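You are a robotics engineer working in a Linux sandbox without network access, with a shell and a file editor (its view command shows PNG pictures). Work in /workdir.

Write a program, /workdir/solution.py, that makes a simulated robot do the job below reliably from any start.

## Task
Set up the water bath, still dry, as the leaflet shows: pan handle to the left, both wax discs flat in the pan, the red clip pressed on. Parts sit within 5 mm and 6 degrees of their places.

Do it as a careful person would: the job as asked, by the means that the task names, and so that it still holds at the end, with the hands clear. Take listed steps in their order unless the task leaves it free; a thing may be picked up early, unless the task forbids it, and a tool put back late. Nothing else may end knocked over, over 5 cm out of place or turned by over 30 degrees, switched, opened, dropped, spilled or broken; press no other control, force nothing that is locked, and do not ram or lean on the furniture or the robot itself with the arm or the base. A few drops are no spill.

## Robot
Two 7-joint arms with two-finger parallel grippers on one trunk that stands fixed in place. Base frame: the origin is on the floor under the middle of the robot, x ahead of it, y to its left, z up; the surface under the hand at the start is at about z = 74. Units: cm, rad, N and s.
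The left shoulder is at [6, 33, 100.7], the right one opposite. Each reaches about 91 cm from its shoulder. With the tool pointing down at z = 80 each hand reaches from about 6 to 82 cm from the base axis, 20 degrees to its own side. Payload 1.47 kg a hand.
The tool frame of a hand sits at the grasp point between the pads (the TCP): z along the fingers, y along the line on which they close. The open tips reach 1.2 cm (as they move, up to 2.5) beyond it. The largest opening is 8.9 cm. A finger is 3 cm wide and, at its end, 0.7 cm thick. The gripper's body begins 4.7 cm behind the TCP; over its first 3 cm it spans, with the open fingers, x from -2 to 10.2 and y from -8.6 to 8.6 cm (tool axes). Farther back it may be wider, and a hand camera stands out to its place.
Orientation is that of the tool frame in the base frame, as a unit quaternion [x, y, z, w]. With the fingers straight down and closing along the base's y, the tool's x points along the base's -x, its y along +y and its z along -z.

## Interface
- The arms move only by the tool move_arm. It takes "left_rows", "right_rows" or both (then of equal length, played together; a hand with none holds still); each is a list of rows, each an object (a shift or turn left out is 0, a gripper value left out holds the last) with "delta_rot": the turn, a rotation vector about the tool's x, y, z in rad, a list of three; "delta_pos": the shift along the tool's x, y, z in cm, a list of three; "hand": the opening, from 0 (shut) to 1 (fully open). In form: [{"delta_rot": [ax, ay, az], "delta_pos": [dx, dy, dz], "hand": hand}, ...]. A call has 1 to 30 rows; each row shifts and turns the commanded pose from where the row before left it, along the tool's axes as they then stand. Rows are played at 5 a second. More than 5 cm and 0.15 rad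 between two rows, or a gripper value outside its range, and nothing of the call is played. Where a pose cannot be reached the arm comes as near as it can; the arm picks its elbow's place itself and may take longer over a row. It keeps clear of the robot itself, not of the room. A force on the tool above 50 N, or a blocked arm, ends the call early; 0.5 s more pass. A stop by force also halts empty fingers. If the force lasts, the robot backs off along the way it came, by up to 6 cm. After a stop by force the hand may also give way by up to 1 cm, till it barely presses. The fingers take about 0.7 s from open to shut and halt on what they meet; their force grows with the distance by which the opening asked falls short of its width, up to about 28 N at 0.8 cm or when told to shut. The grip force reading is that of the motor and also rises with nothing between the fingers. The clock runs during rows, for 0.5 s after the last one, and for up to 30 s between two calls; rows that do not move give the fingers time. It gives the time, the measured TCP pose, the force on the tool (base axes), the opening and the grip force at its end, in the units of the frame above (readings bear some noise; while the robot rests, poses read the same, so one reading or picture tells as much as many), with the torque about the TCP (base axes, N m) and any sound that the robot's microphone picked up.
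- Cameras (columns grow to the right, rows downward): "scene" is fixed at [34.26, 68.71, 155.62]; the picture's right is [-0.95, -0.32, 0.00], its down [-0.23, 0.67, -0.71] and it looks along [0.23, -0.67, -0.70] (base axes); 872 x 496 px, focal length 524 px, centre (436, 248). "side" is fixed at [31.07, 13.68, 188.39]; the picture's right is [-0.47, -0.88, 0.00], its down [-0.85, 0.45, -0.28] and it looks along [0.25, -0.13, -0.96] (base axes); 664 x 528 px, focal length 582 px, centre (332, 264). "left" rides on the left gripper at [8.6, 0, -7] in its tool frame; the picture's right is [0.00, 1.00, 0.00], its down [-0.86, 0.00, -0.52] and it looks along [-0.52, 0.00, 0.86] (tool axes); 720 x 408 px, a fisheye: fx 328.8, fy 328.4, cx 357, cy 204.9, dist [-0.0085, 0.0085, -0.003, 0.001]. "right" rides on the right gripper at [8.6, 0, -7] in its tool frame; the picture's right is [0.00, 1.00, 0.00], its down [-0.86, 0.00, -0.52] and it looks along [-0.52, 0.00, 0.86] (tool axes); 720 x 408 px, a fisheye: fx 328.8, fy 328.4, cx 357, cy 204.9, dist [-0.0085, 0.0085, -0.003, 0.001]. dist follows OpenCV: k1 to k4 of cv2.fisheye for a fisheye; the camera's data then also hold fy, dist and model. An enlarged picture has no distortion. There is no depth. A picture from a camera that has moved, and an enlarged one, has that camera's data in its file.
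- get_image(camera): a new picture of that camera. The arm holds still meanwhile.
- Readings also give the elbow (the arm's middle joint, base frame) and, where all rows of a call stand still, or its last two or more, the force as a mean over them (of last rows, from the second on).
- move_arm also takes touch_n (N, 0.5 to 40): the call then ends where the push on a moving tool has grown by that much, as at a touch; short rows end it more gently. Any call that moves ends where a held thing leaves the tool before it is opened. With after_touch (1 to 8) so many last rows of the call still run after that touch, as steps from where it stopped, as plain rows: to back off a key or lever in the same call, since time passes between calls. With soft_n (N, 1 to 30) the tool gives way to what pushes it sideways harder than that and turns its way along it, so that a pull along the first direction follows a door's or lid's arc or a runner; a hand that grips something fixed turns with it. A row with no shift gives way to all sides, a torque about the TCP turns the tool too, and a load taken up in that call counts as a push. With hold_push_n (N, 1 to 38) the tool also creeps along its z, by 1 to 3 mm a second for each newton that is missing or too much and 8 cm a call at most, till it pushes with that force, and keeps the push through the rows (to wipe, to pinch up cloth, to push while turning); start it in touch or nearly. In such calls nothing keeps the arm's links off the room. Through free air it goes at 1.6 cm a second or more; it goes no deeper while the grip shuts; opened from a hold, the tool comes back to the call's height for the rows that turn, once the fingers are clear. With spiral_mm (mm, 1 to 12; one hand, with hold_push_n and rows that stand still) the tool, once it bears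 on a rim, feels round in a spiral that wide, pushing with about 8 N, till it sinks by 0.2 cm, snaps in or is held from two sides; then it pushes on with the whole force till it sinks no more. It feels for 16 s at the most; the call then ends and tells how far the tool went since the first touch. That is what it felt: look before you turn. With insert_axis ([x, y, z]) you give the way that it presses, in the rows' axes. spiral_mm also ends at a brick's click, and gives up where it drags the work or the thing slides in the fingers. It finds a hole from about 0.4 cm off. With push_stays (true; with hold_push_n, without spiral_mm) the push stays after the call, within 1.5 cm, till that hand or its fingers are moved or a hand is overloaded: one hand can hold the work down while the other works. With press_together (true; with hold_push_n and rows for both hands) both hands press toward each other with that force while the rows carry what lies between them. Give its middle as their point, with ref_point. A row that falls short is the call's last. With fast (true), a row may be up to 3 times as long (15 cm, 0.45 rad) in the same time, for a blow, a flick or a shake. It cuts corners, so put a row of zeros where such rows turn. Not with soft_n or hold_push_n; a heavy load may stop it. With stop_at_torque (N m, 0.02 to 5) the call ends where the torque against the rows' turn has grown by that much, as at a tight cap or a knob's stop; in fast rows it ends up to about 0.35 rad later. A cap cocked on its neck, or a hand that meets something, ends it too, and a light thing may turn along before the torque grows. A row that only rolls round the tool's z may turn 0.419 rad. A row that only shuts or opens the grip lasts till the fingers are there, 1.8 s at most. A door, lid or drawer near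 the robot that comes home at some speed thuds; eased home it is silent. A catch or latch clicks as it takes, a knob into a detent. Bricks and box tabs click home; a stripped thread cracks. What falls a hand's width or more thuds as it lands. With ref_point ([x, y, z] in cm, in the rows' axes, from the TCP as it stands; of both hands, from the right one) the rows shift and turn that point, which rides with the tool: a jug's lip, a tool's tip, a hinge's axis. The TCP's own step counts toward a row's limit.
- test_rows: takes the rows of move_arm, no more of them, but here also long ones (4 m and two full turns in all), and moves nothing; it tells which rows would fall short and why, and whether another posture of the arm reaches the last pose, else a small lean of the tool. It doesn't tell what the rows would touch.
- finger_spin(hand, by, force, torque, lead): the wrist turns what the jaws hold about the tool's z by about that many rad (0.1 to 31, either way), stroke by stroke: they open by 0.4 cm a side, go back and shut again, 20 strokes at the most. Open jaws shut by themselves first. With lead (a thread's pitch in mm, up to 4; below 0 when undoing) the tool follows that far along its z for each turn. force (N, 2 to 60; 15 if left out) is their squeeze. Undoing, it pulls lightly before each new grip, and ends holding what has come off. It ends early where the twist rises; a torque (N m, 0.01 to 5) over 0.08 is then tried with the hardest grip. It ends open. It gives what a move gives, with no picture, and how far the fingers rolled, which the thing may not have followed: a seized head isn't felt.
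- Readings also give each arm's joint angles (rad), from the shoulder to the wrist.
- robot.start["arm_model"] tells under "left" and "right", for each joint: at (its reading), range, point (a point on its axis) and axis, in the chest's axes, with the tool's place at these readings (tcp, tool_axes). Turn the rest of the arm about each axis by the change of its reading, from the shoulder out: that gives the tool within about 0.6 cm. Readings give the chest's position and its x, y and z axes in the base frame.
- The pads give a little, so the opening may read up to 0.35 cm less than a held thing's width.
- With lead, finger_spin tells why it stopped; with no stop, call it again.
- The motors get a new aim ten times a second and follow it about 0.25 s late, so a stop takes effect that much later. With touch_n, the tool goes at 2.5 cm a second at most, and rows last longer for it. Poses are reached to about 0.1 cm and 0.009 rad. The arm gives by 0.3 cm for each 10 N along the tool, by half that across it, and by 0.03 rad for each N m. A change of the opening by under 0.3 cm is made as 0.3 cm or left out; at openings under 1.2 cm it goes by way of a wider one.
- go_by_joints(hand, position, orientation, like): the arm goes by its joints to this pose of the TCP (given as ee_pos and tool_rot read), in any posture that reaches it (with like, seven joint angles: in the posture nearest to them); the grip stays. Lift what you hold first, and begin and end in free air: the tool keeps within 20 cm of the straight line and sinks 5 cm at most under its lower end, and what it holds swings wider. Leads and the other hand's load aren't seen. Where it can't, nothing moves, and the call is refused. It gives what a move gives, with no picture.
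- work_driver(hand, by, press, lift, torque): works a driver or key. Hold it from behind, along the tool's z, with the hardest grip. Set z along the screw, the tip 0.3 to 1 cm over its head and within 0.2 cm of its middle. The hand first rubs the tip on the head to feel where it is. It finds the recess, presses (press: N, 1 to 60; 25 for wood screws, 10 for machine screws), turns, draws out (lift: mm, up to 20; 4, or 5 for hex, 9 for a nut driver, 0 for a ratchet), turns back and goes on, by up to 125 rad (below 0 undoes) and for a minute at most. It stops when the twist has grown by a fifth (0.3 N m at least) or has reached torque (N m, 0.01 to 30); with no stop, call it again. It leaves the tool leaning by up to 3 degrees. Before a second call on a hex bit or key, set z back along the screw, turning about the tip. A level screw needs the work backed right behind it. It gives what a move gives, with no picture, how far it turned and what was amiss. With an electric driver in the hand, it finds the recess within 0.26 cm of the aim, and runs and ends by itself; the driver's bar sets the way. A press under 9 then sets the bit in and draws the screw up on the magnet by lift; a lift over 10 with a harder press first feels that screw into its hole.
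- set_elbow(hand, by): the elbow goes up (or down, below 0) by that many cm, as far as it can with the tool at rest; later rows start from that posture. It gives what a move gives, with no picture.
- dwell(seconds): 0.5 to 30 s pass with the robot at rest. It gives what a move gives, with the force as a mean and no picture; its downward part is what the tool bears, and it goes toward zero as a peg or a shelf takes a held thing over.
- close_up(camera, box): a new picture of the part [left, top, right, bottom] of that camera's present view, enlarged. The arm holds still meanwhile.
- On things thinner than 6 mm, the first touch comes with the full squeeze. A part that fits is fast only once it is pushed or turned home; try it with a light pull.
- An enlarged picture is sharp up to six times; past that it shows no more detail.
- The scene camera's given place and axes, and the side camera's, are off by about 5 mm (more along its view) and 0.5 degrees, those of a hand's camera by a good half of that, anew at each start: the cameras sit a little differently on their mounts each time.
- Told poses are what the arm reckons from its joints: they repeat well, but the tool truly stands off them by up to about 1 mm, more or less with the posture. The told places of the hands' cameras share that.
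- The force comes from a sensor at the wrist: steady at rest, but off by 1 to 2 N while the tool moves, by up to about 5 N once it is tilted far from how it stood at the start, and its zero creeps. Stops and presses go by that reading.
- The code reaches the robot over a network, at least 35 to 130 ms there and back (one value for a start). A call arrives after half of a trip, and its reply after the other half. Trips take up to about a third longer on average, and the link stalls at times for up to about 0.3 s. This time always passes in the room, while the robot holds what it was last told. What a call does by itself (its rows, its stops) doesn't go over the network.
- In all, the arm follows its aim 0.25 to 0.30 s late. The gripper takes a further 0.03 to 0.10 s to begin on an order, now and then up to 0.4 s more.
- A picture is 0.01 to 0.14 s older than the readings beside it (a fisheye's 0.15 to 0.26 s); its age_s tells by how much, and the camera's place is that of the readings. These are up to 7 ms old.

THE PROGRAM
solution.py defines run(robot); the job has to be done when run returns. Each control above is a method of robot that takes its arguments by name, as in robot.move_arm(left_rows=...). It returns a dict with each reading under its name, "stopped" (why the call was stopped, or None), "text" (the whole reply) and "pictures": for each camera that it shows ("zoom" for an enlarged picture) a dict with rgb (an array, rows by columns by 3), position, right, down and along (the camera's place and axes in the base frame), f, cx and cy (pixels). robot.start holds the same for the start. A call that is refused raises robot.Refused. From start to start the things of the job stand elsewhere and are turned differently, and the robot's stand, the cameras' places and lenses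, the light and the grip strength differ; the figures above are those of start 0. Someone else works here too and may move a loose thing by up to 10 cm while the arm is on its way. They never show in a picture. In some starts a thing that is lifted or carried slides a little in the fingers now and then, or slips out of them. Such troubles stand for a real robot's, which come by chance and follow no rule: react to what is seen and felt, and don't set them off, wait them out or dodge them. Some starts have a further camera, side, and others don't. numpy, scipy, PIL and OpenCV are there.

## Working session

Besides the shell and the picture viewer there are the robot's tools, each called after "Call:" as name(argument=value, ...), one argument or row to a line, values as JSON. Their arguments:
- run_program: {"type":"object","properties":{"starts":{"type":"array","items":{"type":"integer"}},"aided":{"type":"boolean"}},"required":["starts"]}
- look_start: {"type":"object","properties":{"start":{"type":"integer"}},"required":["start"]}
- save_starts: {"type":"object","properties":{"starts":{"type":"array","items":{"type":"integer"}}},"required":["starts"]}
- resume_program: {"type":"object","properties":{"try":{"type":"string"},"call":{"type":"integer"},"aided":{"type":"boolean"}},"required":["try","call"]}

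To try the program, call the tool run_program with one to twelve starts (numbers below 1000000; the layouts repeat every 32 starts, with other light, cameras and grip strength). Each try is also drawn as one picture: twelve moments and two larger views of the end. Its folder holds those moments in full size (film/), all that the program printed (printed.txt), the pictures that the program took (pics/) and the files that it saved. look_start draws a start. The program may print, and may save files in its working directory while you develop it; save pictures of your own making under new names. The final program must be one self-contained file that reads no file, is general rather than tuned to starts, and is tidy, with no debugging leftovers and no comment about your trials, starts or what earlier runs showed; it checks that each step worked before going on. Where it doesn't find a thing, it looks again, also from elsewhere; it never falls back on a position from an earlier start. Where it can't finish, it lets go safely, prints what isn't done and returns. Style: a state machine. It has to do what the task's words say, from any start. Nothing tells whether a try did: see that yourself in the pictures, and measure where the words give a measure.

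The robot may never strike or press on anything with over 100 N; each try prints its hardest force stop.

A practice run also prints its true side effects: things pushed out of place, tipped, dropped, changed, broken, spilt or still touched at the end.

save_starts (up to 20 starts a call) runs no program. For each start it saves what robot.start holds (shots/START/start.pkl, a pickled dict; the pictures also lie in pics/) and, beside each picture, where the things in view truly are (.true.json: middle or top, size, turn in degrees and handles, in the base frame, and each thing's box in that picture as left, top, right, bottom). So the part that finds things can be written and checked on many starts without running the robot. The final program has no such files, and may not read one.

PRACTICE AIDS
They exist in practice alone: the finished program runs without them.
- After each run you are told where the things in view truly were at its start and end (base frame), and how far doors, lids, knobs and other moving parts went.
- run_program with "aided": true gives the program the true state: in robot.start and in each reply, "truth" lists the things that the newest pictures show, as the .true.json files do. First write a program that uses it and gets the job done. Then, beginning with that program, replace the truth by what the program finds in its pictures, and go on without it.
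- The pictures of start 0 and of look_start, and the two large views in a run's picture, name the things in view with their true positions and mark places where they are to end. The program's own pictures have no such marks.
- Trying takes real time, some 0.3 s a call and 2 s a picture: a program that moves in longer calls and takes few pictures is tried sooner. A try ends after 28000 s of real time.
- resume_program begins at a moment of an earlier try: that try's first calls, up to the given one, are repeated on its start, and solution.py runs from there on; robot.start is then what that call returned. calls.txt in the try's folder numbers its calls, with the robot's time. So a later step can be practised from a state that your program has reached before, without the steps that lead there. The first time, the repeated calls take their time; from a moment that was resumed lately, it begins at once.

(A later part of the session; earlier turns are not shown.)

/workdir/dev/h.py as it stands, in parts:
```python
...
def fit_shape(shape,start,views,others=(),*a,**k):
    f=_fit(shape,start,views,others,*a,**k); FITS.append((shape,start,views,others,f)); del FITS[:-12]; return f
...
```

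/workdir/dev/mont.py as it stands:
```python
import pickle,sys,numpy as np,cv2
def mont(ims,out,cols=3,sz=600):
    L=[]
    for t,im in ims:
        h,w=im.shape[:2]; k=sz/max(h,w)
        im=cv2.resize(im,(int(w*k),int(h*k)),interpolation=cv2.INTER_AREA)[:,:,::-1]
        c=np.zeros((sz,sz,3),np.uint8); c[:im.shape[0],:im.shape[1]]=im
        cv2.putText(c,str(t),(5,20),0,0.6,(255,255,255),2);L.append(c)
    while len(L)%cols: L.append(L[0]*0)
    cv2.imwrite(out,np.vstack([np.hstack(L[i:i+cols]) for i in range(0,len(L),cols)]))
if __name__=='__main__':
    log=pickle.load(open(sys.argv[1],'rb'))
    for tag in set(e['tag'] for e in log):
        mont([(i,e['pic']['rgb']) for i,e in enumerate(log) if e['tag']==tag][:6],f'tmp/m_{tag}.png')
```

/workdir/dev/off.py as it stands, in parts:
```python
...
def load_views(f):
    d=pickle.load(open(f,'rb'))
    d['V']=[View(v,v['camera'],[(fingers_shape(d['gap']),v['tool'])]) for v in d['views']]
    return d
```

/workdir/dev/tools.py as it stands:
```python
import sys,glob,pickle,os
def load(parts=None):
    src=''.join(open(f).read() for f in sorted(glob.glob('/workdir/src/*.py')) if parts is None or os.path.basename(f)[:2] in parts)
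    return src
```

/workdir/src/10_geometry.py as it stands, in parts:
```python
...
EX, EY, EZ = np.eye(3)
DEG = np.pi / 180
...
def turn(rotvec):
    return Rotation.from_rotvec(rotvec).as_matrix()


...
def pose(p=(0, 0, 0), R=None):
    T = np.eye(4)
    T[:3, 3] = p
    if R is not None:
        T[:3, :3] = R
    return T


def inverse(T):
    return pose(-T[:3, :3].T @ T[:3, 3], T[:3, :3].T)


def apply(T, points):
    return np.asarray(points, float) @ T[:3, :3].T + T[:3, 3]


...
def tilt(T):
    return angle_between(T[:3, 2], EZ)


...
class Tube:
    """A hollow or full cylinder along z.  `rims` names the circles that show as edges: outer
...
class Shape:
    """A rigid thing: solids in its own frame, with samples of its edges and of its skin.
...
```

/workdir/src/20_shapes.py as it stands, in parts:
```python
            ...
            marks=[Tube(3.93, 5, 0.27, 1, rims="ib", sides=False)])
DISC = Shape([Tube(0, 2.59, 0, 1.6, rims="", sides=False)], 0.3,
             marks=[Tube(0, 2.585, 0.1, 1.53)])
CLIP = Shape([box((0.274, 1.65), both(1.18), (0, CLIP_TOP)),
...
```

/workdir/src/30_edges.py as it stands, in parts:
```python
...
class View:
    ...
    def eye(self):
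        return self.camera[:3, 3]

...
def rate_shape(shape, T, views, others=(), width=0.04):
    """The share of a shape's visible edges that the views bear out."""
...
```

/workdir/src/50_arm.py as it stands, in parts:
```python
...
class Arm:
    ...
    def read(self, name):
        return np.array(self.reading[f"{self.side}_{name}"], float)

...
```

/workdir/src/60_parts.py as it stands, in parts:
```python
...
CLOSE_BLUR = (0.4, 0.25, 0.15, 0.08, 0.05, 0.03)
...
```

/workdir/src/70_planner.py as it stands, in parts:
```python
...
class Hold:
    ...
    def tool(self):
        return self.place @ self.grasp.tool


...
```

```bash
cd /workdir && cat src/90_job.py dev/h.py dev/b.py dev/s.py dev/off.py
```

```text
# ---------------------------------------------------------------------------------------------
# The job
# ---------------------------------------------------------------------------------------------

PLACE_DISTANCE, PLACE_ANGLE = 0.35, 4 * DEG
MOST_PICKS, MOST_TROUBLES = 7, 16


class State(Enum):
    START = auto()
    SURVEY = auto()
    CHOOSE = auto()
    PLAN = auto()
    PICK = auto()
    CARRY = auto()
    PLACE = auto()
    PRESS = auto()
    CHECK = auto()
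    RECOVER = auto()
    FINISH = auto()
    END = auto()


class Job:
    """The state machine.  Each state is a method that returns the next state."""

    def __init__(self, robot):
        self.robot, self.worker = robot, Worker(robot)
        self.scene = self.worker.scene
        self.part = self.move = self.put = None
        self.to_seat = False
        self.foreseen = set()
        self.troubles = 0

    def run(self, state=State.START):
        while state is not State.END:
            try:
                state = getattr(self, state.name.lower())()
            except (Trouble, self.robot.Refused) as trouble:
                print(f"{state.name.lower()}: {trouble}")
                self.troubles += 1
                state = State.RECOVER if self.troubles < MOST_TROUBLES else State.END

    def start(self):
        for arm in self.worker.arms:
            arm.go_by_joints(arm.parking)
        return State.SURVEY

    def survey(self):
        scene, first = self.scene, self.scene.warmer.pose is None
        self.worker.survey(thorough=not first)
        if scene.warmer.pose is None:
            raise Trouble("the warmer is not in sight")
        if first:
            self.worker.inspect(scene.warmer)
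        return State.CHOOSE

    def choose(self):
        """Take the next part of the leaflet, unless a later one has to be moved out of a tight spot."""
        scene = self.scene
        waiting = [part for part in scene.parts if not part.placed]
        if not waiting:
            return State.FINISH
        if waiting[0].pose is None:
            raise Lost(f"the {waiting[0].name} is not in sight")
        self.part = waiting[0]
        for later in waiting[1:]:
            if later.pose is not None and later not in self.foreseen and later.shape.radius < 5:
                self.foreseen.add(later)
                if Planner(scene, self.worker.arms, later).direct() is None:
                    self.part = later
                    break
        return State.PLAN

    def plan(self):
        scene, part = self.scene, self.part
        self.worker.inspect(part)
        planner = Planner(scene, self.worker.arms, part)
        in_turn = all(earlier.placed for earlier in scene.parts[:scene.parts.index(part)])
        self.move = planner.direct()
        if self.move and not in_turn:
            return State.CHOOSE
        self.to_seat = self.move is not None
        self.move = self.move or planner.by_spot()[0]
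        if self.move is None:
            if in_turn:
                raise Trouble(f"the {part.name} cannot be grasped where it lies")
            return State.CHOOSE
        return State.PICK

    def pick(self):
        worker, part, hold = self.worker, self.part, self.move.pick
        worker.travel(hold.arm, shifted(hold.tool, hold.standoff), hold.gap)
        view = hold.arm.look(apply(part.pose, part.shape.outline * 1.2))
        if worker.glance(part, view) > 0.5:
            return State.PLAN
        worker.grasp(part, hold)
        worker.lift(hold.standoff)
        worker.measure_grip()
        self.put = self.move.put
        return State.CARRY

    def plan_put(self):
        """The hold that puts the part down as it now sits in the fingers, at best as planned."""
        worker, scene, part = self.worker, self.scene, self.part
        planner = Planner(scene, [worker.arm], part, [worker.grip])
        if self.to_seat:
            planned = min(part.alike(scene.seat(part)), key=lambda T: separation(T, self.put.place)[1])
            sites = planner.seat_sites([planned]) + planner.seats
        else:
            sites = planner.sites([self.put.place], planner.now, LIFT)
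        for site in sites:
            if site.hold(0):
                return site.hold(0)
        raise Trouble(f"the {part.name} sits badly in the fingers")

    def carry(self):
        worker, part = self.worker, self.part
        hover = (part.hover if self.to_seat else LIFT) * EZ
        self.put = self.plan_put()
        worker.travel(worker.arm, shifted(self.put.tool, hover))
        for _ in range(4):
            worker.measure_grip(part.base if self.to_seat else None)
            self.put = self.plan_put()
            above = shifted(self.put.tool, hover)
            distance, angle = separation(worker.arm.aim, above)
            if distance < 1.0 and angle < 8 * DEG:
                worker.follow([above], step=0.5, turn_step=0.05)
            else:
                worker.travel(worker.arm, above)
            if distance < 0.3 and angle < 2 * DEG:
                return State.PRESS if self.to_seat and part is self.scene.clip else State.PLACE
        raise Trouble(f"the {part.name} does not stay put in the fingers")

    def place(self):
        worker, part, put = self.worker, self.part, self.put
        falls = self.to_seat and put.place[2, 3] > self.scene.seat(part)[2, 3] + 0.1
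        touched = worker.feel_towards(shifted(put.tool, -0.5 * EZ * (not falls)), -EZ, 1.2)
        if touched and worker.arm.tool[2, 3] - put.tool[2, 3] > 0.45:
            worker.lift(2.0 * EZ)
            self.troubles += 1
            print(f"the {part.name} caught on its way down")
            return State.CARRY
        worker.release(put)
        if self.to_seat:
            part.pose = shifted(part.pose, (self.scene.seat(part)[2, 3] - part.pose[2, 3]) * EZ)
            return State.CHECK
        return State.CHOOSE

    def press(self):
        return State.END

    def check(self):
        part = self.part
        self.worker.inspect(part, self.worker.arm)
        distance, angle = part.errors(part.pose, self.scene.seat(part))
        part.placed = distance < PLACE_DISTANCE and angle < PLACE_ANGLE
        if not part.placed:
            self.troubles += 1
            print(f"the {part.name} sits {distance:.2f} cm and {angle / DEG:.1f} degrees off")
        return State.CHOOSE

    def recover(self):
        """Get the hand empty and clear, then look everything over anew."""
        worker, part = self.worker, self.worker.held
        if worker.arm:
            if part:
                part.pose = worker.arm.tool @ inverse(worker.grip.tool)
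            worker.withdraw()
        if part and worker.arm.squeeze(worker.grip.width):
            worker.set_down()
        worker.held = None
        self.foreseen.clear()
        return State.SURVEY

    def finish(self):
        self.worker.park()
        return State.END


def run(robot):
    Job(robot).run()

# ---- development harness
import pickle,time as _t,os,traceback
np.set_printoptions(precision=2,suppress=True,linewidth=170)
OPT=__OPT__
_log=open('dev.txt','w'); _jl=open('joints.txt','w')
def D(*a): print(*a,file=_log,flush=True)
def vec(T): return np.r_[T[:3,3],rotvec(T[:3,:3])/DEG]
class Rec:
    def __init__(s,r): s._r=r; s.start=r.start; s.Refused=r.Refused; s.n=0; s.clock=0; s.truth=None; s.views=[]
    def __getattr__(s,n):
        f=getattr(s._r,n)
        def g(**k):
            r=f(**k); s.n+=1; s.clock=r.get('clock',s.clock)
            if r.get('truth'): s.truth=r['truth']
            if n in('move_arm','go_by_joints'):
                side='left' if 'left_rows' in k or k.get('hand')=='left' else 'right'; print(s.n,side,*r[side+'_ee_pos'],*r[side+'_tool_rot'],*r[side+'_joint angles'],*r[side+'_elbow'],r[side+'_finger_gap'],*r[side+'_contact_force'],file=_jl,flush=True)
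            snd=[l for l in r['text'].split('\n') if any(w in l.lower() for w in('sound','thud','click','heard'))]
            if r.get('stopped') or snd:
                side='left' if 'left_rows' in k else 'right'
                D(f'   #{s.n} {n} stop:',(r.get('stopped') or '').replace('the force on the tool changed by as much as was asked; the commanded pose now lies on the row\'s line, as far along as the tool got','touch'),snd,np.array(r.get(side+'_contact_force',[])))
            return r
        return g
_fit=fit_shape; FITS=[]
def fit_shape(shape,start,views,others=(),*a,**k):
    f=_fit(shape,start,views,others,*a,**k); FITS.append((shape,start,views,others,f)); del FITS[:-12]; return f
def overlay(v,shape,T,others,out=420):
    px=project_edges(shape.edges[visible_edges(shape,T,v,others)],T,v)[1]; k=out/max(v.size)
    im=np.clip(cv2.resize(v.rgb,None,fx=k,fy=k,interpolation=cv2.INTER_AREA)*1.3,0,255).astype(np.uint8)
    for u in (px+.5)*k-.5: cv2.circle(im,(int(u[0]*16),int(u[1]*16)),12,(0,255,0),-1,cv2.LINE_AA,4)
    c=np.zeros((out,out,3),np.uint8); c[:im.shape[0],:im.shape[1]]=im[:out,:out]; return c[:,:,::-1]
def traced(cls,name):
    f=getattr(cls,name)
    def g(self,*a,**k):
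        global DEPTH
        if not DEPTH: FITS.clear()
        DEPTH+=1; part=a[0] if a and name!='measure_grip' else self.held; before=part.pose; grip=self.grip
        try: return f(self,*a,**k)
        finally:
            DEPTH-=1; mine=[x for x in FITS if x[0] is part.shape]; n=ROBOT.n
            if mine:
                sh,st,vs,oth,ft=max(mine,key=lambda x:x[4].score)
                ch=vec(inverse(grip.tool)@self.grip.tool) if name=='measure_grip' else np.r_[part.pose[:3,3]-before[:3,3],rotvec(part.pose[:3,:3]@before[:3,:3].T)/DEG]
                D(f'  #{n} {name} {part.name}',[round(float(x[4].score),2) for x in mine],np.array(ft.scores),ft.count,'d',ch,'at',part.pose[:3,3],f'tilt {tilt(ft.pose)/DEG:.1f} hd {heading(part.pose)/DEG:.1f}')
                cv2.imwrite(f'v{n:03d}_{name[:4]}_{part.name[:5].strip()}.jpg',np.hstack([overlay(v,sh,ft.pose,oth) for v in vs]))
                if OPT.get('views'): pickle.dump(dict(part=part.name,start=st,pose=ft.pose,views=[dict(rgb=v.rgb,f=v.f,cx=v.centre[0]+.5,cy=v.centre[1]+.5,camera=v.camera,tool=v.covers[0][1]) for v in vs],gap=self.arm.gap,scene=snap(JOB)),open(f'v{n:03d}_{name[:4]}_{part.name[:5].strip()}.pkl','wb'))
    setattr(cls,name,g)
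DEPTH=0
for _n in('inspect','glance','measure_grip'): traced(Worker,_n)
def snap(job):
    w,sc=job.worker,job.scene; allp=[sc.warmer]+sc.parts
    ix=lambda p:None if p is None else allp.index(p)
    H=lambda h:h and (h.arm.side,h.grasp.tool,h.grasp.width,h.place,h.gap,h.standoff,h.cost)
    return dict(parts=[(p.pose,p.placed) for p in allp],leaf=sc.leaflet and (sc.leaflet[0] is LEAFLET,sc.leaflet[1]),part=ix(job.part),held=ix(w.held),grip=w.grip and (w.grip.tool,w.grip.width),
      arm=w.arm and w.arm.side,arms=[(a.aim,a.camera_error,a.calibrated) for a in w.arms],move=job.move and (H(job.move.pick),H(job.move.put)),put=H(job.put),to_seat=job.to_seat,foreseen=[ix(p) for p in job.foreseen])
def restore(job,d):
    w,sc=job.worker,job.scene; allp=[sc.warmer]+sc.parts; A={a.side:a for a in w.arms}
    P=lambda i:None if i is None else allp[i]
    H=lambda h:h and Hold(A[h[0]],Grasp(h[1],h[2]),*h[3:])
    for p,(T,pl) in zip(allp,d['parts']): p.pose,p.placed=T,pl
    sc.leaflet=d['leaf'] and (LEAFLET if d['leaf'][0] else LEAFLET_ROOM,d['leaf'][1]); job.part=P(d['part']); w.held=P(d['held']); w.grip=d['grip'] and Grasp(*d['grip'])
    w.arm=A.get(d['arm']); job.move=d['move'] and Move(*map(H,d['move'])); job.put=H(d['put']); job.to_seat=d['to_seat']; job.foreseen={P(i) for i in d['foreseen']}
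    for a,x in zip(w.arms,d['arms']): a.aim,a.camera_error,a.calibrated=x
def hdesc(h): return f"{h.arm.side[0]} w{h.grasp.width} g{h.gap:.1f} c{h.cost:.1f} sl{angle_between(h.tool[:3,2],-EZ)/DEG:.0f} at{h.tool[:3,3]} cam{np.arctan2(h.tool[1,0],h.tool[0,0])/DEG:.0f}"
def staged(state):
    f=getattr(Job,state.name.lower())
    def g(self):
        pickle.dump(dict(snap(self),state=state.name,start=START),open(f's{ROBOT.n:03d}_{state.name}.pkl','wb'))
        D(f'#{ROBOT.n} t{ROBOT.clock:.0f} w{_t.time()-T0:.0f} cpu{_t.process_time():.0f} {state.name} {self.part.name if self.part else ""}')
        if OPT.get('until')==(state.name,self.part and self.part.name): return State.END
        try: r=f(self)
        except Exception as e: D('  !!',repr(e),[(a.joints,a.aim[:3,3]) for a in self.worker.arms if a is self.worker.arm]); raise
        if state is State.PLAN and self.move: D('  plan',self.to_seat,hdesc(self.move.pick),'->',hdesc(self.move.put))
        if state is State.SURVEY: D('  leaf',self.scene.leaflet[0] is LEAFLET,'cal',[(a.calibrated,vec(a.camera_error)) for a in self.worker.arms],[p.name for p in self.scene.parts if p.pose is None])
        if state is State.CHECK: D('  err',(inverse(self.scene.seat(self.part))@self.part.pose)[:3,3],np.array(self.part.errors(self.part.pose,self.scene.seat(self.part)))/[1,DEG])
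        return r
    setattr(Job,state.name.lower(),g)
def run(robot):
    global ROBOT,JOB,START,T0
    T0=_t.time(); ROBOT=Rec(robot); state=State.START
    d=OPT.get('resume') and pickle.load(open(OPT['resume'],'rb'))
    START=d['start'] if d else dict({k:v for k,v in robot.start.items() if k not in('pictures','truth')},pictures={s:dict(robot.start['pictures'][s],rgb=np.zeros(robot.start['pictures'][s]['rgb'].shape[:2]+(0,))) for s in('left','right')})
    ROBOT.start=START; JOB=Job(ROBOT)
    if d:
        ROBOT.n=int(os.path.basename(OPT['resume'])[1:4]); restore(JOB,d); state=State[d['state']]
        r=robot.start if 'left_ee_pos' in robot.start else ROBOT.dwell(seconds=.5)
        for a in JOB.worker.arms: a.reading=r
    globals().update(OPT.get('set',{}))
    for s in State:
        if s is not State.END: staged(s)
    try: (experiment(JOB) if 'experiment' in globals() else JOB.run(state))
    except Exception: D(traceback.format_exc()); print(traceback.format_exc()[-600:])
    D(f'end #{ROBOT.n} t{ROBOT.clock:.0f} w{_t.time()-T0:.0f}')
# usage: b.py "{opts}" [extra files]   |  b.py final
import sys; sys.path.insert(0,'/workdir/dev')
from tools import load
s=load()
if sys.argv[1:]!=['final']:
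    s+=open('/workdir/dev/h.py').read().replace('__OPT__',sys.argv[1] if len(sys.argv)>1 else '{}')
    for f in sys.argv[2:]: s+='\n'+open(f).read()
open('/workdir/solution.py','w').write(s); compile(s,'solution.py','exec')
# short digest of dev.txt:  s.py RUN [RUN..]
import sys,glob,re
for pat in sys.argv[1:]:
  for f in sorted(glob.glob(f'/workdir/runs/{pat}*/dev.txt'),key=lambda f:int(re.search(r'start(\d+)',f)[1])):
    out=[]; name=''
    for l in open(f):
        l=l.rstrip()
        if l.startswith('#'):
            w=l.split(); name=' '.join(w[5:])[:5].strip()
            if w[4] in('RECOVER','FINISH'): out.append(f'{w[0]}{w[4][:3]}')
        elif l.startswith('  err'):
            v=re.findall(r'\[([^\]]*)\]',l)[1].split(); out.append(f'{name}:{float(v[0]):.2f}/{float(v[1]):.1f}')
        elif l.startswith('  plan False'): out.append(f'via({name})')
        elif l.startswith('  !!'): out.append('!!'+l[5:].split(' [(')[0][:110])
        elif l.startswith('  leaf'):
            if 'leaf False' in l or 'False_' in l or not l.endswith('[]'): out.append('SURVEY?'+l[:13]+l[l.rindex('['):])
        elif l.startswith('  *'): out.append(l[3:])
        elif l.startswith('end'): out.append(l)
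        elif 'Traceback' in l: out.append('CRASH')
    print(f.split('/')[-2],' '.join(out))
from lib import *
from types import SimpleNamespace as NS
_h=open('/workdir/dev/h.py').read()
exec(_h[_h.index('def snap'):_h.index('def staged')])
def load_job(f):
    d=pickle.load(open(f,'rb')); job=Job(NS(start=d['start'],Refused=Exception)); restore(job,d)
    for a in job.worker.arms:
        q=a.chain.solve([a.aim])[0][0]
        a.reading=dict(a.reading,**{a.side+'_ee_pos':a.aim[:3,3],a.side+'_tool_rot':Rotation.from_matrix(a.aim[:3,:3]).as_quat(),a.side+'_joint angles':q})
    return job
def load_views(f):
    d=pickle.load(open(f,'rb'))
    d['V']=[View(v,v['camera'],[(fingers_shape(d['gap']),v['tool'])]) for v in d['views']]
    return d
```

```bash
cd /workdir && grep -v "^#.*CHOOSE" runs/017_start5/dev.txt | cut -c1-210 | tail -90; cat runs/017_start5/printed.txt | tail; ls runs/017_start5 | grep -v jpg | tail -20
```

```text
#144 t254 w187 cpu22 PICK pan
  #147 glance pan [0.73] [0.73] 424 d [ 0.02 -0.03 -0.   -0.    0.    0.07] at [ 52.57 -27.13  75.39] tilt 0.0 hd -90.0
  #154 measure_grip pan [0.53, 0.52, 0.73] [0.73] 359 d [-0.03 -0.03 -0.3  -3.47  0.71 -1.69] at [ 52.4  -27.7   82.51] tilt 3.8 hd -91.5
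#154 t272 w200 cpu22 CARRY pan
  #158 glance collar [0.78] [0.78] 126 d [ 0.08 -0.03 -0.    0.   -0.   -0.52] at [63.15  2.84 86.38] tilt 0.0 hd 89.3
  #158 measure_grip pan [0.7] [0.7] 360 d [ 0.02 -0.01 -0.03  0.02 -0.05  0.14] at [63.12  2.81 89.35] tilt 0.1 hd -90.1
#159 t279 w207 cpu23 PLACE pan
   #161 move_arm stop: stopped in row 11 (right hand): touch [] [ 0.1 -0.2 -1. ]
#163 t288 w216 cpu23 CHECK pan
  #170 inspect pan [0.65, 0.65] [0.58 0.72] 857 d [-0.12 -0.02  0.06 -0.05 -0.13  1.18] at [62.97  2.81 83.14] tilt 0.0 hd -89.0
  err [ 0.03 -0.17  0.06] [0.19 1.04]
#170 t300 w225 cpu23 PLAN lower wax disc
  #178 inspect lower wax disc [0.78, 0.78] [0.84 0.73] 125 d [-0.01  0.05  0.08 -0.    0.   -0.  ] at [72.29 16.75 75.39] tilt 0.0 hd -2.7
  plan True l w5.18 g6.8 c0.0 sl4 at[72.19 16.71 78.07] cam20 -> l w5.18 g5.9 c0.1 sl4 at[62.88  2.74 93.53] cam37
#178 t316 w235 cpu24 PICK lower wax disc
  #181 glance lower wax disc [0.86] [0.86] 63 d [-0.03  0.01 -0.   -0.    0.   -0.  ] at [72.27 16.76 75.39] tilt 0.0 hd -2.7
  #188 measure_grip lower wax disc [0.75] [0.75] 56 d [-0.18 -0.    0.29 -0.04  2.96 -0.  ] at [71.79 16.45 83.05] tilt 2.9 hd -2.8
#188 t332 w249 cpu24 CARRY lower wax disc
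  #191 glance pan [0.69] [0.69] 289 d [-0.01  0.02 -0.    0.   -0.    0.04] at [62.96  2.83 83.14] tilt 0.0 hd -89.0
  #191 measure_grip lower wax disc [0.39, 0.74] [0.74] 29 d [-0.74  0.   -0.1   0.16 26.62  0.03] at [62.55  2.49 94.03] tilt 26.6 hd 12.2
  #194 glance pan [0.71] [0.71] 250 d [ 0.05 -0.02 -0.    0.    0.   -0.07] at [63.01  2.81 83.14] tilt 0.0 hd -89.1
  #194 measure_grip lower wax disc [0.66] [0.66] 44 d [ 0.12  0.    0.03 -0.3  -7.9  -0.18] at [63.02  2.48 93.82] tilt 8.2 hd -90.4
  #197 glance pan [0.67] [0.67] 220 d [-0.02 -0.01 -0.    0.    0.   -0.  ] at [63.    2.8  83.14] tilt 0.0 hd -89.1
  #197 measure_grip lower wax disc [0.6, 0.38, 0.74] [0.74] 29 d [-0.1   0.   -0.06  0.14  8.23  0.07] at [62.81  2.83 94.11] tilt 7.9 hd -90.4
  #200 glance pan [0.74] [0.74] 242 d [-0.01  0.01 -0.    0.    0.   -0.  ] at [62.99  2.81 83.14] tilt 0.0 hd -89.1
  #200 measure_grip lower wax disc [0.73] [0.73] 52 d [  0.32  -0.    -0.14  -0.22 -11.42  -0.17] at [63.04  2.29 93.69] tilt 11.7 hd -90.7
  !! Trouble('the lower wax disc does not stay put in the fingers') [(array([ 0.36,  0.37,  0.05,  1.66,  0.34,  0.86, -0.96]), array([62.68,  3.58, 97.09]))]
#201 t348 w267 cpu25 RECOVER lower wax disc
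   #206 move_arm stop: stopped in row 16 (left hand): touch [] [-0.2 -0.3  0.8]
#208 t363 w281 cpu26 SURVEY lower wax disc
  leaf True cal [(np.True_, array([-0.15, -0.21, -0.24,  0.21, -0.  ,  0.31])), (np.True_, array([ 0.12,  0.11,  0.3 ,  0.02, -0.05, -0.37]))] []
#229 t399 w325 cpu47 PLAN lower wax disc
  #235 inspect lower wax disc [0.88, 0.87] [0.89 0.88] 117 d [ 0.    0.01 -0.01  0.   -0.   -0.  ] at [51.38 15.24 75.32] tilt 1.2 hd 6.0
  plan True l w5.18 g6.8 c0.0 sl0 at[51.38 15.24 77.91] cam96 -> l w5.18 g5.9 c0.2 sl0 at[62.99  2.81 93.44] cam-135
#235 t428 w340 cpu48 PICK lower wax disc
  #240 glance lower wax disc [0.83] [0.83] 61 d [-0.   -0.04 -0.   -0.   -0.   -0.  ] at [51.38 15.2  75.32] tilt 0.0 hd 6.0
  #247 measure_grip lower wax disc [0.82] [0.82] 56 d [-0.28  0.    0.32  0.06  3.41  0.  ] at [51.32 15.23 80.04] tilt 3.6 hd 6.2
#247 t455 w357 cpu48 CARRY lower wax disc
  #252 glance pan [0.52] [0.52] 241 d [ 0.03  0.02 -0.    0.    0.   -1.51] at [63.03  2.84 83.14] tilt 0.0 hd -90.6
  #252 measure_grip lower wax disc [0.82] [0.82] 56 d [ 0.01  0.   -0.01  0.21 -0.22  0.01] at [62.95  2.77 94.31] tilt 0.2 hd 135.4
#253 t470 w371 cpu49 PLACE lower wax disc
#257 t477 w376 cpu49 CHECK lower wax disc
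  #264 inspect lower wax disc [0.94, 0.94] [0.93 0.94] 122 d [0.26 0.2  0.04 0.05 0.24 0.  ] at [63.27  3.01 83.51] tilt 0.2 hd 134.9
  err [-0.18  0.24  0.04] [0.3 0. ]
#264 t488 w382 cpu49 PLAN upper wax disc
  #271 inspect upper wax disc [0.84, 0.82] [0.83 0.85] 126 d [-0.03  0.02  0.08  0.    0.   -0.  ] at [ 57.93 -21.15  75.4 ] tilt 1.2 hd 6.6
  plan True r w5.18 g6.8 c0.0 sl8 at[ 57.81 -20.95  78.17] cam-61 -> r w5.18 g5.9 c0.2 sl8 at[62.88  2.65 93.61] cam52
#271 t503 w391 cpu50 PICK upper wax disc
  #274 glance upper wax disc [0.87] [0.87] 62 d [ 0.01  0.01 -0.    0.    0.   -0.  ] at [ 57.94 -21.14  75.4 ] tilt 0.0 hd 6.6
  #281 measure_grip upper wax disc [0.86] [0.86] 54 d [-0.12  0.    0.04 -0.03  1.94 -0.  ] at [ 57.57 -20.68  79.87] tilt 2.2 hd 6.6
#281 t515 w401 cpu50 CARRY upper wax disc
  #284 glance pan [0.72] [0.72] 279 d [-0.06 -0.05 -0.   -0.    0.    1.49] at [62.97  2.78 83.14] tilt 0.0 hd -89.1
  #284 measure_grip upper wax disc [0.82] [0.82] 27 d [-0.72 -0.01 -0.18  0.27 20.94  0.06] at [62.82  2.61 93.59] tilt 21.1 hd 121.3
  #288 glance pan [0.78] [0.78] 273 d [ 0.02  0.02 -0.    0.   -0.    0.02] at [62.99  2.8  83.14] tilt 0.0 hd -89.1
  #288 measure_grip upper wax disc [0.86] [0.86] 34 d [-0.08 -0.   -0.19 -0.37  5.31 -0.25] at [62.9   2.78 94.05] tilt 5.5 hd 120.0
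  #291 glance pan [0.83] [0.83] 280 d [-0.01  0.01 -0.    0.   -0.    0.03] at [62.98  2.81 83.14] tilt 0.0 hd -89.0
  #291 measure_grip upper wax disc [0.82] [0.82] 54 d [  0.64   0.01   0.71   0.24 -27.08   0.06] at [63.12  3.01 94.47] tilt 27.0 hd 122.2
  #295 glance pan [0.71] [0.71] 284 d [-0.01 -0.06 -0.   -0.    0.   -0.06] at [62.97  2.75 83.14] tilt 0.0 hd -89.1
  #295 measure_grip upper wax disc [0.8] [0.8] 28 d [-0.73 -0.   -0.41  0.16 22.06  0.01] at [62.69  2.47 93.38] tilt 22.2 hd 121.6
  !! Trouble('the upper wax disc does not stay put in the fingers') [(array([ 0.04,  0.39,  0.54,  1.8 ,  0.05,  0.5 , -0.46]), array([62.31,  1.87, 96.83]))]
#297 t536 w422 cpu51 RECOVER upper wax disc
   #302 move_arm stop: stopped in row 17 (right hand): touch [] [-0.1  0.  -0.2]
#304 t552 w436 cpu52 SURVEY upper wax disc
  leaf True cal [(np.True_, array([-0.15, -0.21, -0.24,  0.21, -0.  ,  0.31])), (np.True_, array([ 0.12,  0.11,  0.3 ,  0.02, -0.05, -0.37]))] []
#324 t580 w472 cpu71 PLAN upper wax disc
  #330 inspect upper wax disc [0.86, 0.85] [0.87 0.85] 125 d [-0.02  0.04  0.04 -0.    0.    0.  ] at [50.55 19.02 75.36] tilt 1.0 hd -172.3
  plan True l w5.18 g6.8 c0.0 sl0 at[50.55 19.02 77.96] cam8 -> l w5.18 g5.9 c0.3 sl0 at[62.97  2.75 93.44] cam-150
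#330 t609 w488 cpu73 PICK upper wax disc
  #333 glance upper wax disc [0.84] [0.84] 64 d [-0.   -0.01 -0.   -0.    0.    0.  ] at [50.55 19.01 75.36] tilt 0.0 hd -172.3
  #340 measure_grip upper wax disc [0.76] [0.76] 56 d [ 0.28  0.01 -0.25  0.07 -5.44 -0.  ] at [50.52 18.83 82.72] tilt 5.5 hd -171.8
#340 t625 w499 cpu73 CARRY upper wax disc
  #344 glance pan [0.7] [0.7] 316 d [ 0.06  0.09 -0.   -0.    0.    0.1 ] at [63.04  2.84 83.14] tilt 0.0 hd -89.0
  #344 measure_grip upper wax disc [0.8] [0.8] 55 d [-0.29 -0.01  0.18 -0.06  8.12 -0.  ] at [63.14  2.69 94.28] tilt 7.9 hd 30.3
  #347 glance pan [0.65] [0.65] 318 d [-0.01 -0.   -0.   -0.    0.    0.  ] at [63.02  2.84 83.14] tilt 0.0 hd -89.0
  #347 measure_grip upper wax disc [0.79] [0.79] 55 d [ 0.01 -0.01 -0.01 -0.32 -0.18 -0.01] at [63.11  2.75 94.08] tilt 0.6 hd 30.3
#348 t640 w515 cpu74 PLACE upper wax disc
#352 t647 w521 cpu74 CHECK upper wax disc
  #358 inspect upper wax disc [0.88, 0.88] [0.87 0.9 ] 124 d [-0.15  0.02  0.03  0.49  0.33 -0.  ] at [62.88  2.77 85.11] tilt 0.0 hd 30.3
  err [ 0.07 -0.14  0.03] [0.16 0.  ]
#358 t657 w528 cpu75 PLAN clip
  #366 inspect clip [0.84, 0.84] [0.86 0.83] 414 d [-0.02  0.04  0.05  0.    0.   -0.26] at [54.86 -9.23 75.38] tilt 0.3 hd -159.7
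  plan True l w2.36 g4.0 c0.0 sl10 at[53.75 -9.64 78.64] cam-160 -> l w2.36 g3.1 c0.2 sl10 at[63.11 -2.02 95.  ] cam-89
#366 t675 w540 cpu76 PICK clip
  #372 glance clip [0.84] [0.84] 184 d [ 0.04  0.   -0.   -0.    0.    0.35] at [54.9  -9.22 75.38] tilt 0.0 hd -159.3
  #379 measure_grip clip [0.85] [0.85] 141 d [ 0.03 -0.   -0.16 -0.18 -0.48  0.24] at [55.75 -9.03 79.65] tilt 0.4 hd -158.9
#379 t699 w558 cpu76 CARRY clip
  #382 glance pan [0.79] [0.79] 217 d [-0.03 -0.02 -0.   -0.    0.   -0.01] at [63.    2.82 83.14] tilt 0.0 hd -89.0
  #382 measure_grip clip [0.81] [0.81] 139 d [-0.02 -0.    0.04 -0.02 -0.6   0.01] at [63.18 -0.91 95.05] tilt 0.7 hd -89.0
#383 t706 w568 cpu76 PRESS clip
end #383 t706 w568
carry: the lower wax disc does not stay put in the fingers
carry: the upper wax disc does not stay put in the fingers
v284_meas_upper.pkl
v288_glan_pan.pkl
v288_meas_upper.pkl
v291_glan_pan.pkl
v291_meas_upper.pkl
v295_glan_pan.pkl
v295_meas_upper.pkl
v330_insp_upper.pkl
v333_glan_upper.pkl
v340_meas_upper.pkl
v344_glan_pan.pkl
v344_meas_upper.pkl
v347_glan_pan.pkl
v347_meas_upper.pkl
v358_insp_upper.pkl
v366_insp_clip.pkl
v372_glan_clip.pkl
v379_meas_clip.pkl
v382_glan_pan.pkl
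v382_meas_clip.pkl
```

```bash
cd /workdir/runs/017_start5 && python3 -c "
import cv2,numpy as np
fs=['v281_meas_upper','v284_meas_upper','v288_meas_upper','v291_meas_upper','v295_meas_upper','v188_meas_lower','v191_meas_lower','v200_meas_lower']
ims=[cv2.imread(f+'.jpg') for f in fs]
cv2.imwrite('/workdir/tmp/m.png',np.vstack([np.hstack(ims[:4]),np.hstack(ims[4:])]))"
```

```text
(no output)
```

View /workdir/tmp/m.png

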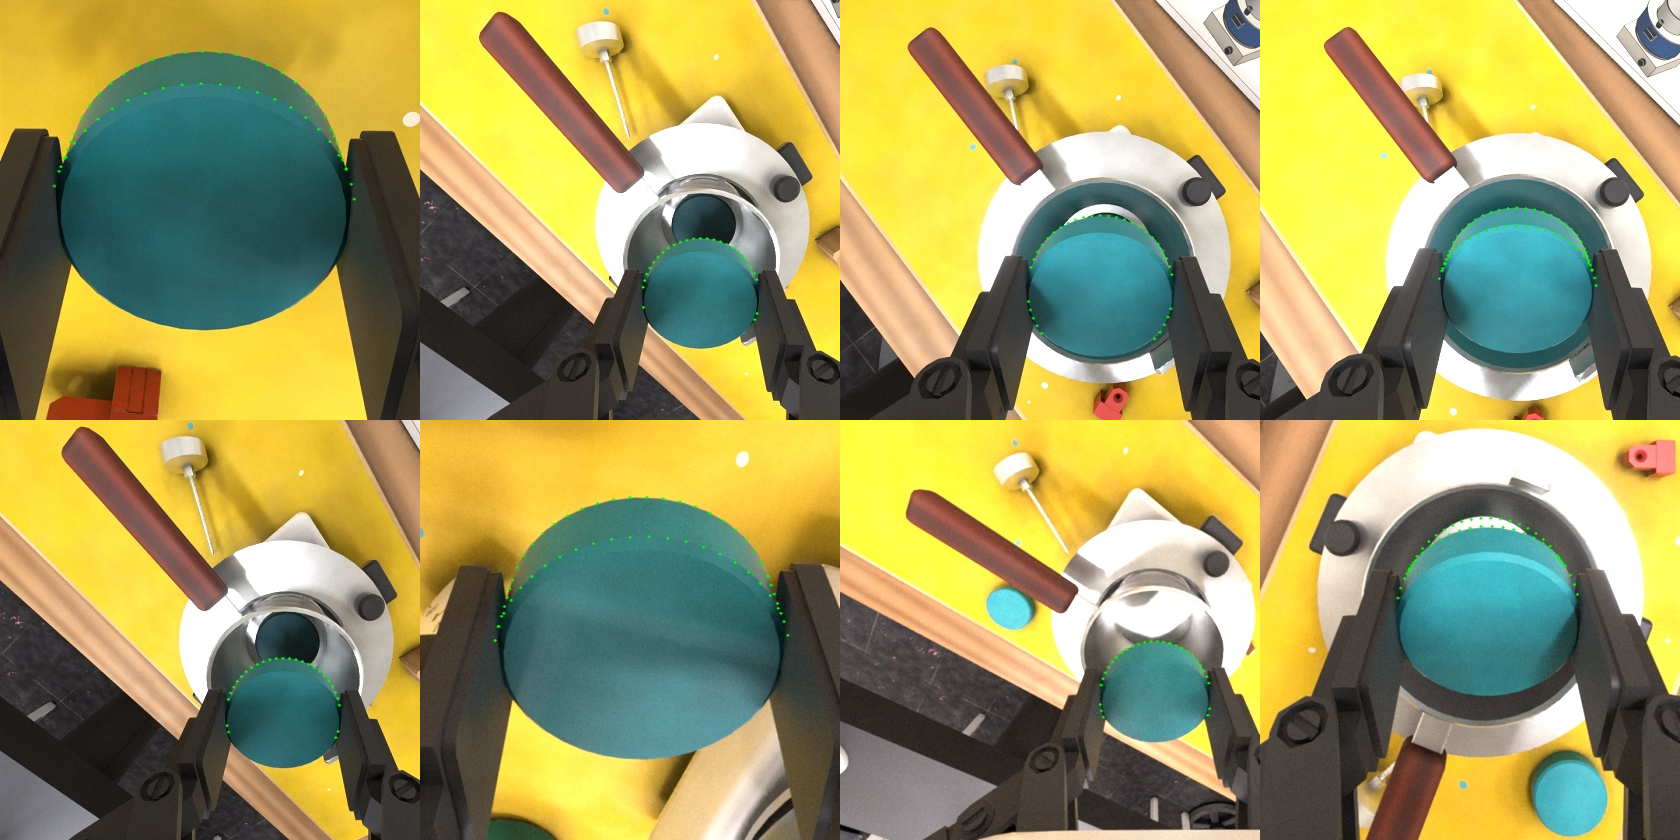

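```bash
cd /workdir && cat dev/lib.py | head -40; cat > dev/t12.py <<'E'
from off import *
import glob
fs=sorted(glob.glob('/workdir/runs/017_start*/v*_insp_*er.pkl'))
fs=[f for f in fs if 'warm' not in f]
data=[load_views(f) for f in fs]
print(len(data))
def mk(R,c,cb,H=1.6): return Shape([Tube(0,R,cb,H-c,sides=False),Tube(0,R-c,0,H,rims='ot',sides=False)],0.3)
for R,c,cb in [(2.6,.1,.1),(2.6,.15,.15),(2.6,.2,.2),(2.6,.25,.25),(2.6,.15,.0),(2.6,.2,0),(2.57,.15,.15),(2.63,.15,.15)]:
    sh=mk(R,c,cb); out=[]
    for d in data:
        f=fit_shape(sh,d['pose'],d['V'],(),(0.15,0.08,0.05,0.03,0.02)); out.append((rate_shape(sh,f.pose,d['V'],(),0.02).score,tilt(f.pose)/DEG,f.pose[2,3]))
    out=np.array(out); print(R,c,cb,out[:,0].mean().round(3),out[:,1].round(1),out[:,2].round(2))
E
cd dev && python3 t12.py
```

```text
import sys; sys.path.insert(0,'/workdir/dev')
from tools import *
from mont import mont
import time,json
exec(load())
np.set_printoptions(precision=3,suppress=True,linewidth=170)
def told(p): return pose(p['position'],Rotation.from_matrix(np.array([p['right'],p['down'],p['along']]).T).as_matrix())
def mkview(e,err=None):
    T=told(e['pic']); return View(e['pic'],T@(np.eye(4) if err is None else err[e['cam']]),[(fingers_shape(e['state'][e['cam']+'_finger_gap']),T@inverse(CAMERA_MOUNT))])
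def overlay(v,items,others=(),crop=True,out=600,pad=30):
    px=[]
    for sh,T in items:
        i=visible_edges(sh,T,v,others); px.append(project_edges(sh.edges[i],T,v)[1])
    px=np.vstack(px)
    lo,hi=(px.min(0)-pad,px.max(0)+pad) if crop and len(px) else (np.zeros(2),v.size)
    k=out/max(hi-lo); M=np.array([[k,0,-k*lo[0]],[0,k,-k*lo[1]]])
    im=cv2.warpAffine(v.rgb,M,(out,out),flags=cv2.INTER_CUBIC); im=np.clip(im*1.3,0,255).astype(np.uint8)
    for u in (px-lo)*k: cv2.circle(im,(int(u[0]*16),int(u[1]*16)),16,(0,255,0),-1,cv2.LINE_AA,4)
    return im
def vec(T): return np.r_[T[:3,3],rotvec(T[:3,:3])/DEG]
def calib(e):
    v=mkview(e); sh,T=v.covers.pop(); 
    f=fit_shape(sh,T,[v],blur=(.3,.2,.1,.05,.03,.02,.015),hold=np.diag([10,10,10,4e4,4e4,4e4]))
    return inverse(v.camera)@T@inverse(f.pose)@v.camera,f
def survey(k,run='008'):
    log=pickle.load(open(f'/workdir/runs/{run}_start{k}/log.pkl','rb'))
    err={e['cam']:calib(e)[0] for e in log if e['tag']=='fingers'}
    truth={(t['name'],tuple(t['centre'])):t for e in log for t in e['truth'] or []}
    tr={}
    for (n,c),t in truth.items():
        if not any(np.linalg.norm(np.subtract(c,u['centre']))<1 for u in tr.get(n,[])): tr.setdefault(n,[]).append(t)
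    return [mkview(e,err) for e in log if e['tag']=='survey'],[mkview(e,err) for e in log if e['tag']=='leaflet'],tr
10
2.6 0.1 0.1 0.515 [0.2 1.7 0.5 4.2 4.4 0.5 0.8 2.2 2.2 1.2] [75.23 75.29 83.25 83.39 75.36 75.29 83.43 75.37 75.35 85.01]
2.6 0.15 0.15 0.715 [0.2 0.6 0.1 0.4 1.2 0.5 0.6 0.7 0.7 0.6] [75.28 75.35 83.36 83.54 75.44 75.36 83.54 75.43 75.4  85.13]
2.6 0.2 0.2 0.52 [1.3 1.  0.5 1.3 1.  0.4 0.2 0.8 1.  1.3] [75.32 75.38 83.48 83.67 75.44 75.41 83.64 75.46 75.43 85.26]
2.6 0.25 0.25 0.426 [2.7 3.1 7.3 4.  2.5 3.7 4.7 2.9 3.  2.5] [75.31 75.39 83.56 83.63 75.43 75.44 83.63 75.48 75.44 85.48]
2.6 0.15 0.0 0.66 [0.1 0.6 0.3 0.3 0.9 0.4 0.2 0.7 0.6 0.2] [75.28 75.35 83.36 83.54 75.43 75.36 83.54 75.43 75.4  85.12]
2.6 0.2 0 0.495 [0.5 0.6 0.6 1.5 0.9 0.6 1.2 0.6 0.7 1.4] [75.34 75.41 83.48 83.66 75.45 75.42 83.64 75.47 75.45 85.26]
2.57 0.15 0.15 0.627 [0.9 0.7 5.3 0.2 0.3 0.8 0.5 0.6 0.6 0.5] [75.31 75.36 83.51 83.67 75.44 75.4  83.62 75.44 75.41 85.23]
2.63 0.15 0.15 0.528 [1.3 1.4 1.8 5.2 4.5 1.  3.6 1.3 1.4 3.1] [75.32 75.3  83.29 83.37 75.35 75.31 83.44 75.37 75.34 85.03]
```

```bash
cd /workdir && python3 - <<'E'
import re
s=open('src/20_shapes.py').read()
s=s.replace('''DISC = Shape([Tube(0, 2.59, 0, 1.6, rims="", sides=False)], 0.3,
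             marks=[Tube(0, 2.585, 0.1, 1.53)])''','''DISC = Shape([Tube(0, 2.6, 0.15, 1.45, sides=False), Tube(0, 2.45, 0, 1.6, sides=False)], 0.3)''')
open('src/20_shapes.py','w').write(s)
E
cat > dev/t13.py <<'E'
from off import *
import glob
for f in sorted(glob.glob('/workdir/runs/017_start*/v*_meas_*er.pkl')):
    d=load_views(f); v=d['V'][0]; tool=d['views'][0]['tool']; out=[]
    axes=np.kron(np.eye(2),tool[:3,:3]); hold=axes@np.diag([1,100,1,300,5,300])@axes.T
    for sw in (0,10,-10):
        st=tool@pose(R=turn(sw*DEG*EY))@inverse(tool)@d['start']
        ft=fit_shape(DISC,st,[v],(),CLOSE_BLUR,hold); rel=inverse(tool)@ft.pose
        out.append(f"{ft.score:.2f} {apply(rel,DISC.centre).round(2)} {np.degrees(np.arcsin(rel[:2,2])).round(1)}")
    print(f[14:-4],*out,sep=' | ')
E
cd dev && python3 t13.py
```

```text
017_start2/v244_meas_lower | 0.86 [ 0.03 -0.01  1.76] [4.2 0.3] | 0.86 [ 0.03 -0.01  1.76] [4.2 0.3] | 0.86 [ 0.03 -0.01  1.76] [4.2 0.3]
017_start2/v247_meas_lower | 0.81 [0.03 0.   1.77] [4.  0.3] | 0.81 [0.03 0.   1.77] [4.  0.3] | 0.81 [0.03 0.   1.77] [4.1 0.3]
017_start2/v250_meas_lower | 0.42 [0.26 0.03 1.9 ] [27.1 -1.2] | 0.75 [0.03 0.   1.77] [ 4.2 -0.1] | 0.55 [0.6  0.01 1.67] [17.3  0.1]
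017_start2/v314_meas_lower | 0.83 [ 0.03 -0.    1.97] [3.7 0.2] | 0.83 [ 0.03 -0.    1.97] [3.6 0.2] | 0.83 [ 0.03 -0.    1.97] [3.7 0.2]
017_start2/v318_meas_lower | 0.43 [0.35 0.01 2.01] [23.6 -0.3] | 0.76 [0.02 0.01 1.97] [ 3.8 -0.2] | 0.43 [0.38 0.   1.99] [23.  -0.1]
017_start2/v321_meas_lower | 0.53 [ 0.1  -0.01  2.06] [36.2  0.1] | 0.49 [ 0.28 -0.03  2.01] [26.6 -0.6] | 0.50 [ 0.11 -0.01  1.88] [62.9  0.2]
017_start5/v188_meas_lower | 0.79 [-0.02 -0.    1.82] [3.9 0.2] | 0.79 [-0.02  0.    1.82] [3.9 0.2] | 0.79 [-0.02 -0.    1.82] [3.9 0.2]
017_start5/v191_meas_lower | 0.56 [ 0.67 -0.    1.64] [15.9  0.4] | 0.56 [ 0.56 -0.01  1.63] [11.7  0.2] | 0.56 [ 0.55 -0.01  1.63] [11.6  0. ]
017_start5/v194_meas_lower | 0.52 [0.16 0.   1.43] [52.5  0.5] | 0.52 [0.19 0.01 1.41] [53.3  0.6] | 0.51 [0.33 0.01 1.33] [62.2 -0.2]
017_start5/v197_meas_lower | 0.34 [0.1  0.04 1.59] [72.  -1.8] | 0.49 [0.07 0.03 1.68] [58.2  0.4] | 0.33 [0.13 0.03 1.55] [72.3 -2.4]
017_start5/v200_meas_lower | 0.47 [0.04 0.03 1.65] [53.6  1.7] | 0.31 [0.03 0.02 1.65] [65.9  0.5] | 0.30 [0.11 0.   1.45] [71.3  0.6]
017_start5/v247_meas_lower | 0.82 [ 0.11 -0.    1.72] [-0.3 -0.1] | 0.82 [ 0.11 -0.    1.72] [-0.3 -0.1] | 0.82 [ 0.11 -0.    1.72] [-0.3 -0.1]
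017_start5/v252_meas_lower | 0.86 [ 0.12 -0.    1.71] [-0.3 -0. ] | 0.86 [ 0.12 -0.    1.71] [-0.3 -0. ] | 0.86 [ 0.12 -0.    1.71] [-0.3 -0. ]
017_start5/v281_meas_upper | 0.86 [-0.04 -0.01  2.07] [7.6 0.1] | 0.86 [-0.04 -0.01  2.07] [7.5 0.1] | 0.86 [-0.05 -0.01  2.07] [7.6 0.1]
017_start5/v284_meas_upper | 0.33 [-0.08 -0.    2.39] [18.9 -0.5] | 0.34 [ 0.06 -0.    2.27] [16.9  0.5] | 0.49 [ 0.35 -0.01  1.85] [7.6 0.5]
017_start5/v288_meas_upper | 0.63 [0.18 0.01 2.13] [29.7  0.1] | 0.56 [0.28 0.01 2.1 ] [23.  -0.5] | 0.54 [-0.13  0.    2.26] [57.5  0. ]
017_start5/v291_meas_upper | 0.36 [-0.14  0.02  2.07] [65.7  1.2] | 0.52 [0.21 0.01 1.75] [56.3 -0. ] | 0.33 [-0.27 -0.    2.06] [55.8 -1.1]
017_start5/v295_meas_upper | 0.35 [-0.01 -0.02  2.31] [17.5  0.3] | 0.47 [-0.21 -0.01  2.49] [30.   0.5] | 0.50 [ 0.33 -0.    1.87] [7.9 0.5]
017_start5/v340_meas_upper | 0.87 [-0.09 -0.    1.98] [0.  0.3] | 0.87 [-0.09 -0.    1.98] [0.  0.3] | 0.53 [ 0.11 -0.02  1.54] [3.1 0.7]
017_start5/v344_meas_upper | 0.85 [-0.07 -0.    1.99] [-0.3  0.3] | 0.85 [-0.07 -0.    1.98] [-0.3  0.3] | 0.85 [-0.07 -0.    1.99] [-0.3  0.3]
017_start5/v347_meas_upper | 0.82 [-0.07 -0.    1.98] [-0.3  0.4] | 0.82 [-0.07 -0.    1.98] [-0.3  0.3] | 0.82 [-0.07 -0.    1.98] [-0.3  0.4]
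```

```bash
cd /workdir && python3 -c "
import pickle,cv2,numpy as np
a=pickle.load(open('runs/017_start5/v382_meas_clip.pkl','rb'))['views'][0]['rgb']
b=pickle.load(open('runs/017_start5/v379_meas_clip.pkl','rb'))['views'][0]['rgb']
c=pickle.load(open('runs/017_start5/v366_insp_clip.pkl','rb'))['views']
print(a.shape,b.shape)
r=lambda x:cv2.resize(x,(700,700),interpolation=cv2.INTER_AREA)[:,:,::-1]
cv2.imwrite('tmp/m.png',np.vstack([np.hstack([r(a),r(b)]),np.hstack([r(c[0]['rgb']),r(c[1]['rgb'])])]))"; ls runs/017_start5/s38*; cat dev/x1.py
```

```text
(720, 720, 3) (720, 720, 3)
runs/017_start5/s383_PRESS.pkl
def experiment(job):
    w=job.worker; a=w.arms[0]
    def rep(t):
        q=a.chain.solve([a.aim])[0][0]; D(t,a.aim[:3,3],'real',a.joints,'model',q,'elb',a.read('elbow'),'err',round(separation(a.aim,a.tool)[0],2))
    w.arms[1].go_by_joints(pose((55,-50,112),tool_down(0)))
    a.go_by_joints(pose((55,50,112),tool_down(0))); rep('park'); w.arm=a
    for p,yaw,lean in [((58,40,115),0,22),((58,13,115),0,22),((68,28,92),60,0),((63,-7,98),0,0),((50,28,90),-90,0),((50,28,100),0,0),((45,28,100),0,36),((63,-7,98),-60,0),((49,10,92),90,0),((49,10,95),-90,30),((68,3,97),0,0),((55,50,112),0,0),((63,-7,98),0,0),((50,40,92),120,0),((63,-7,98),-60,0),((55,50,112),0,0)]:
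        try: w.travel(a,pose(p,tool_down(yaw*DEG,lean*DEG))); rep((yaw,lean))
        except Trouble as e: D(e); rep('x')
    a.reading=a.robot.set_elbow(hand='left',by=20); rep('elbow'); D(a.reading['text'][:300])
```

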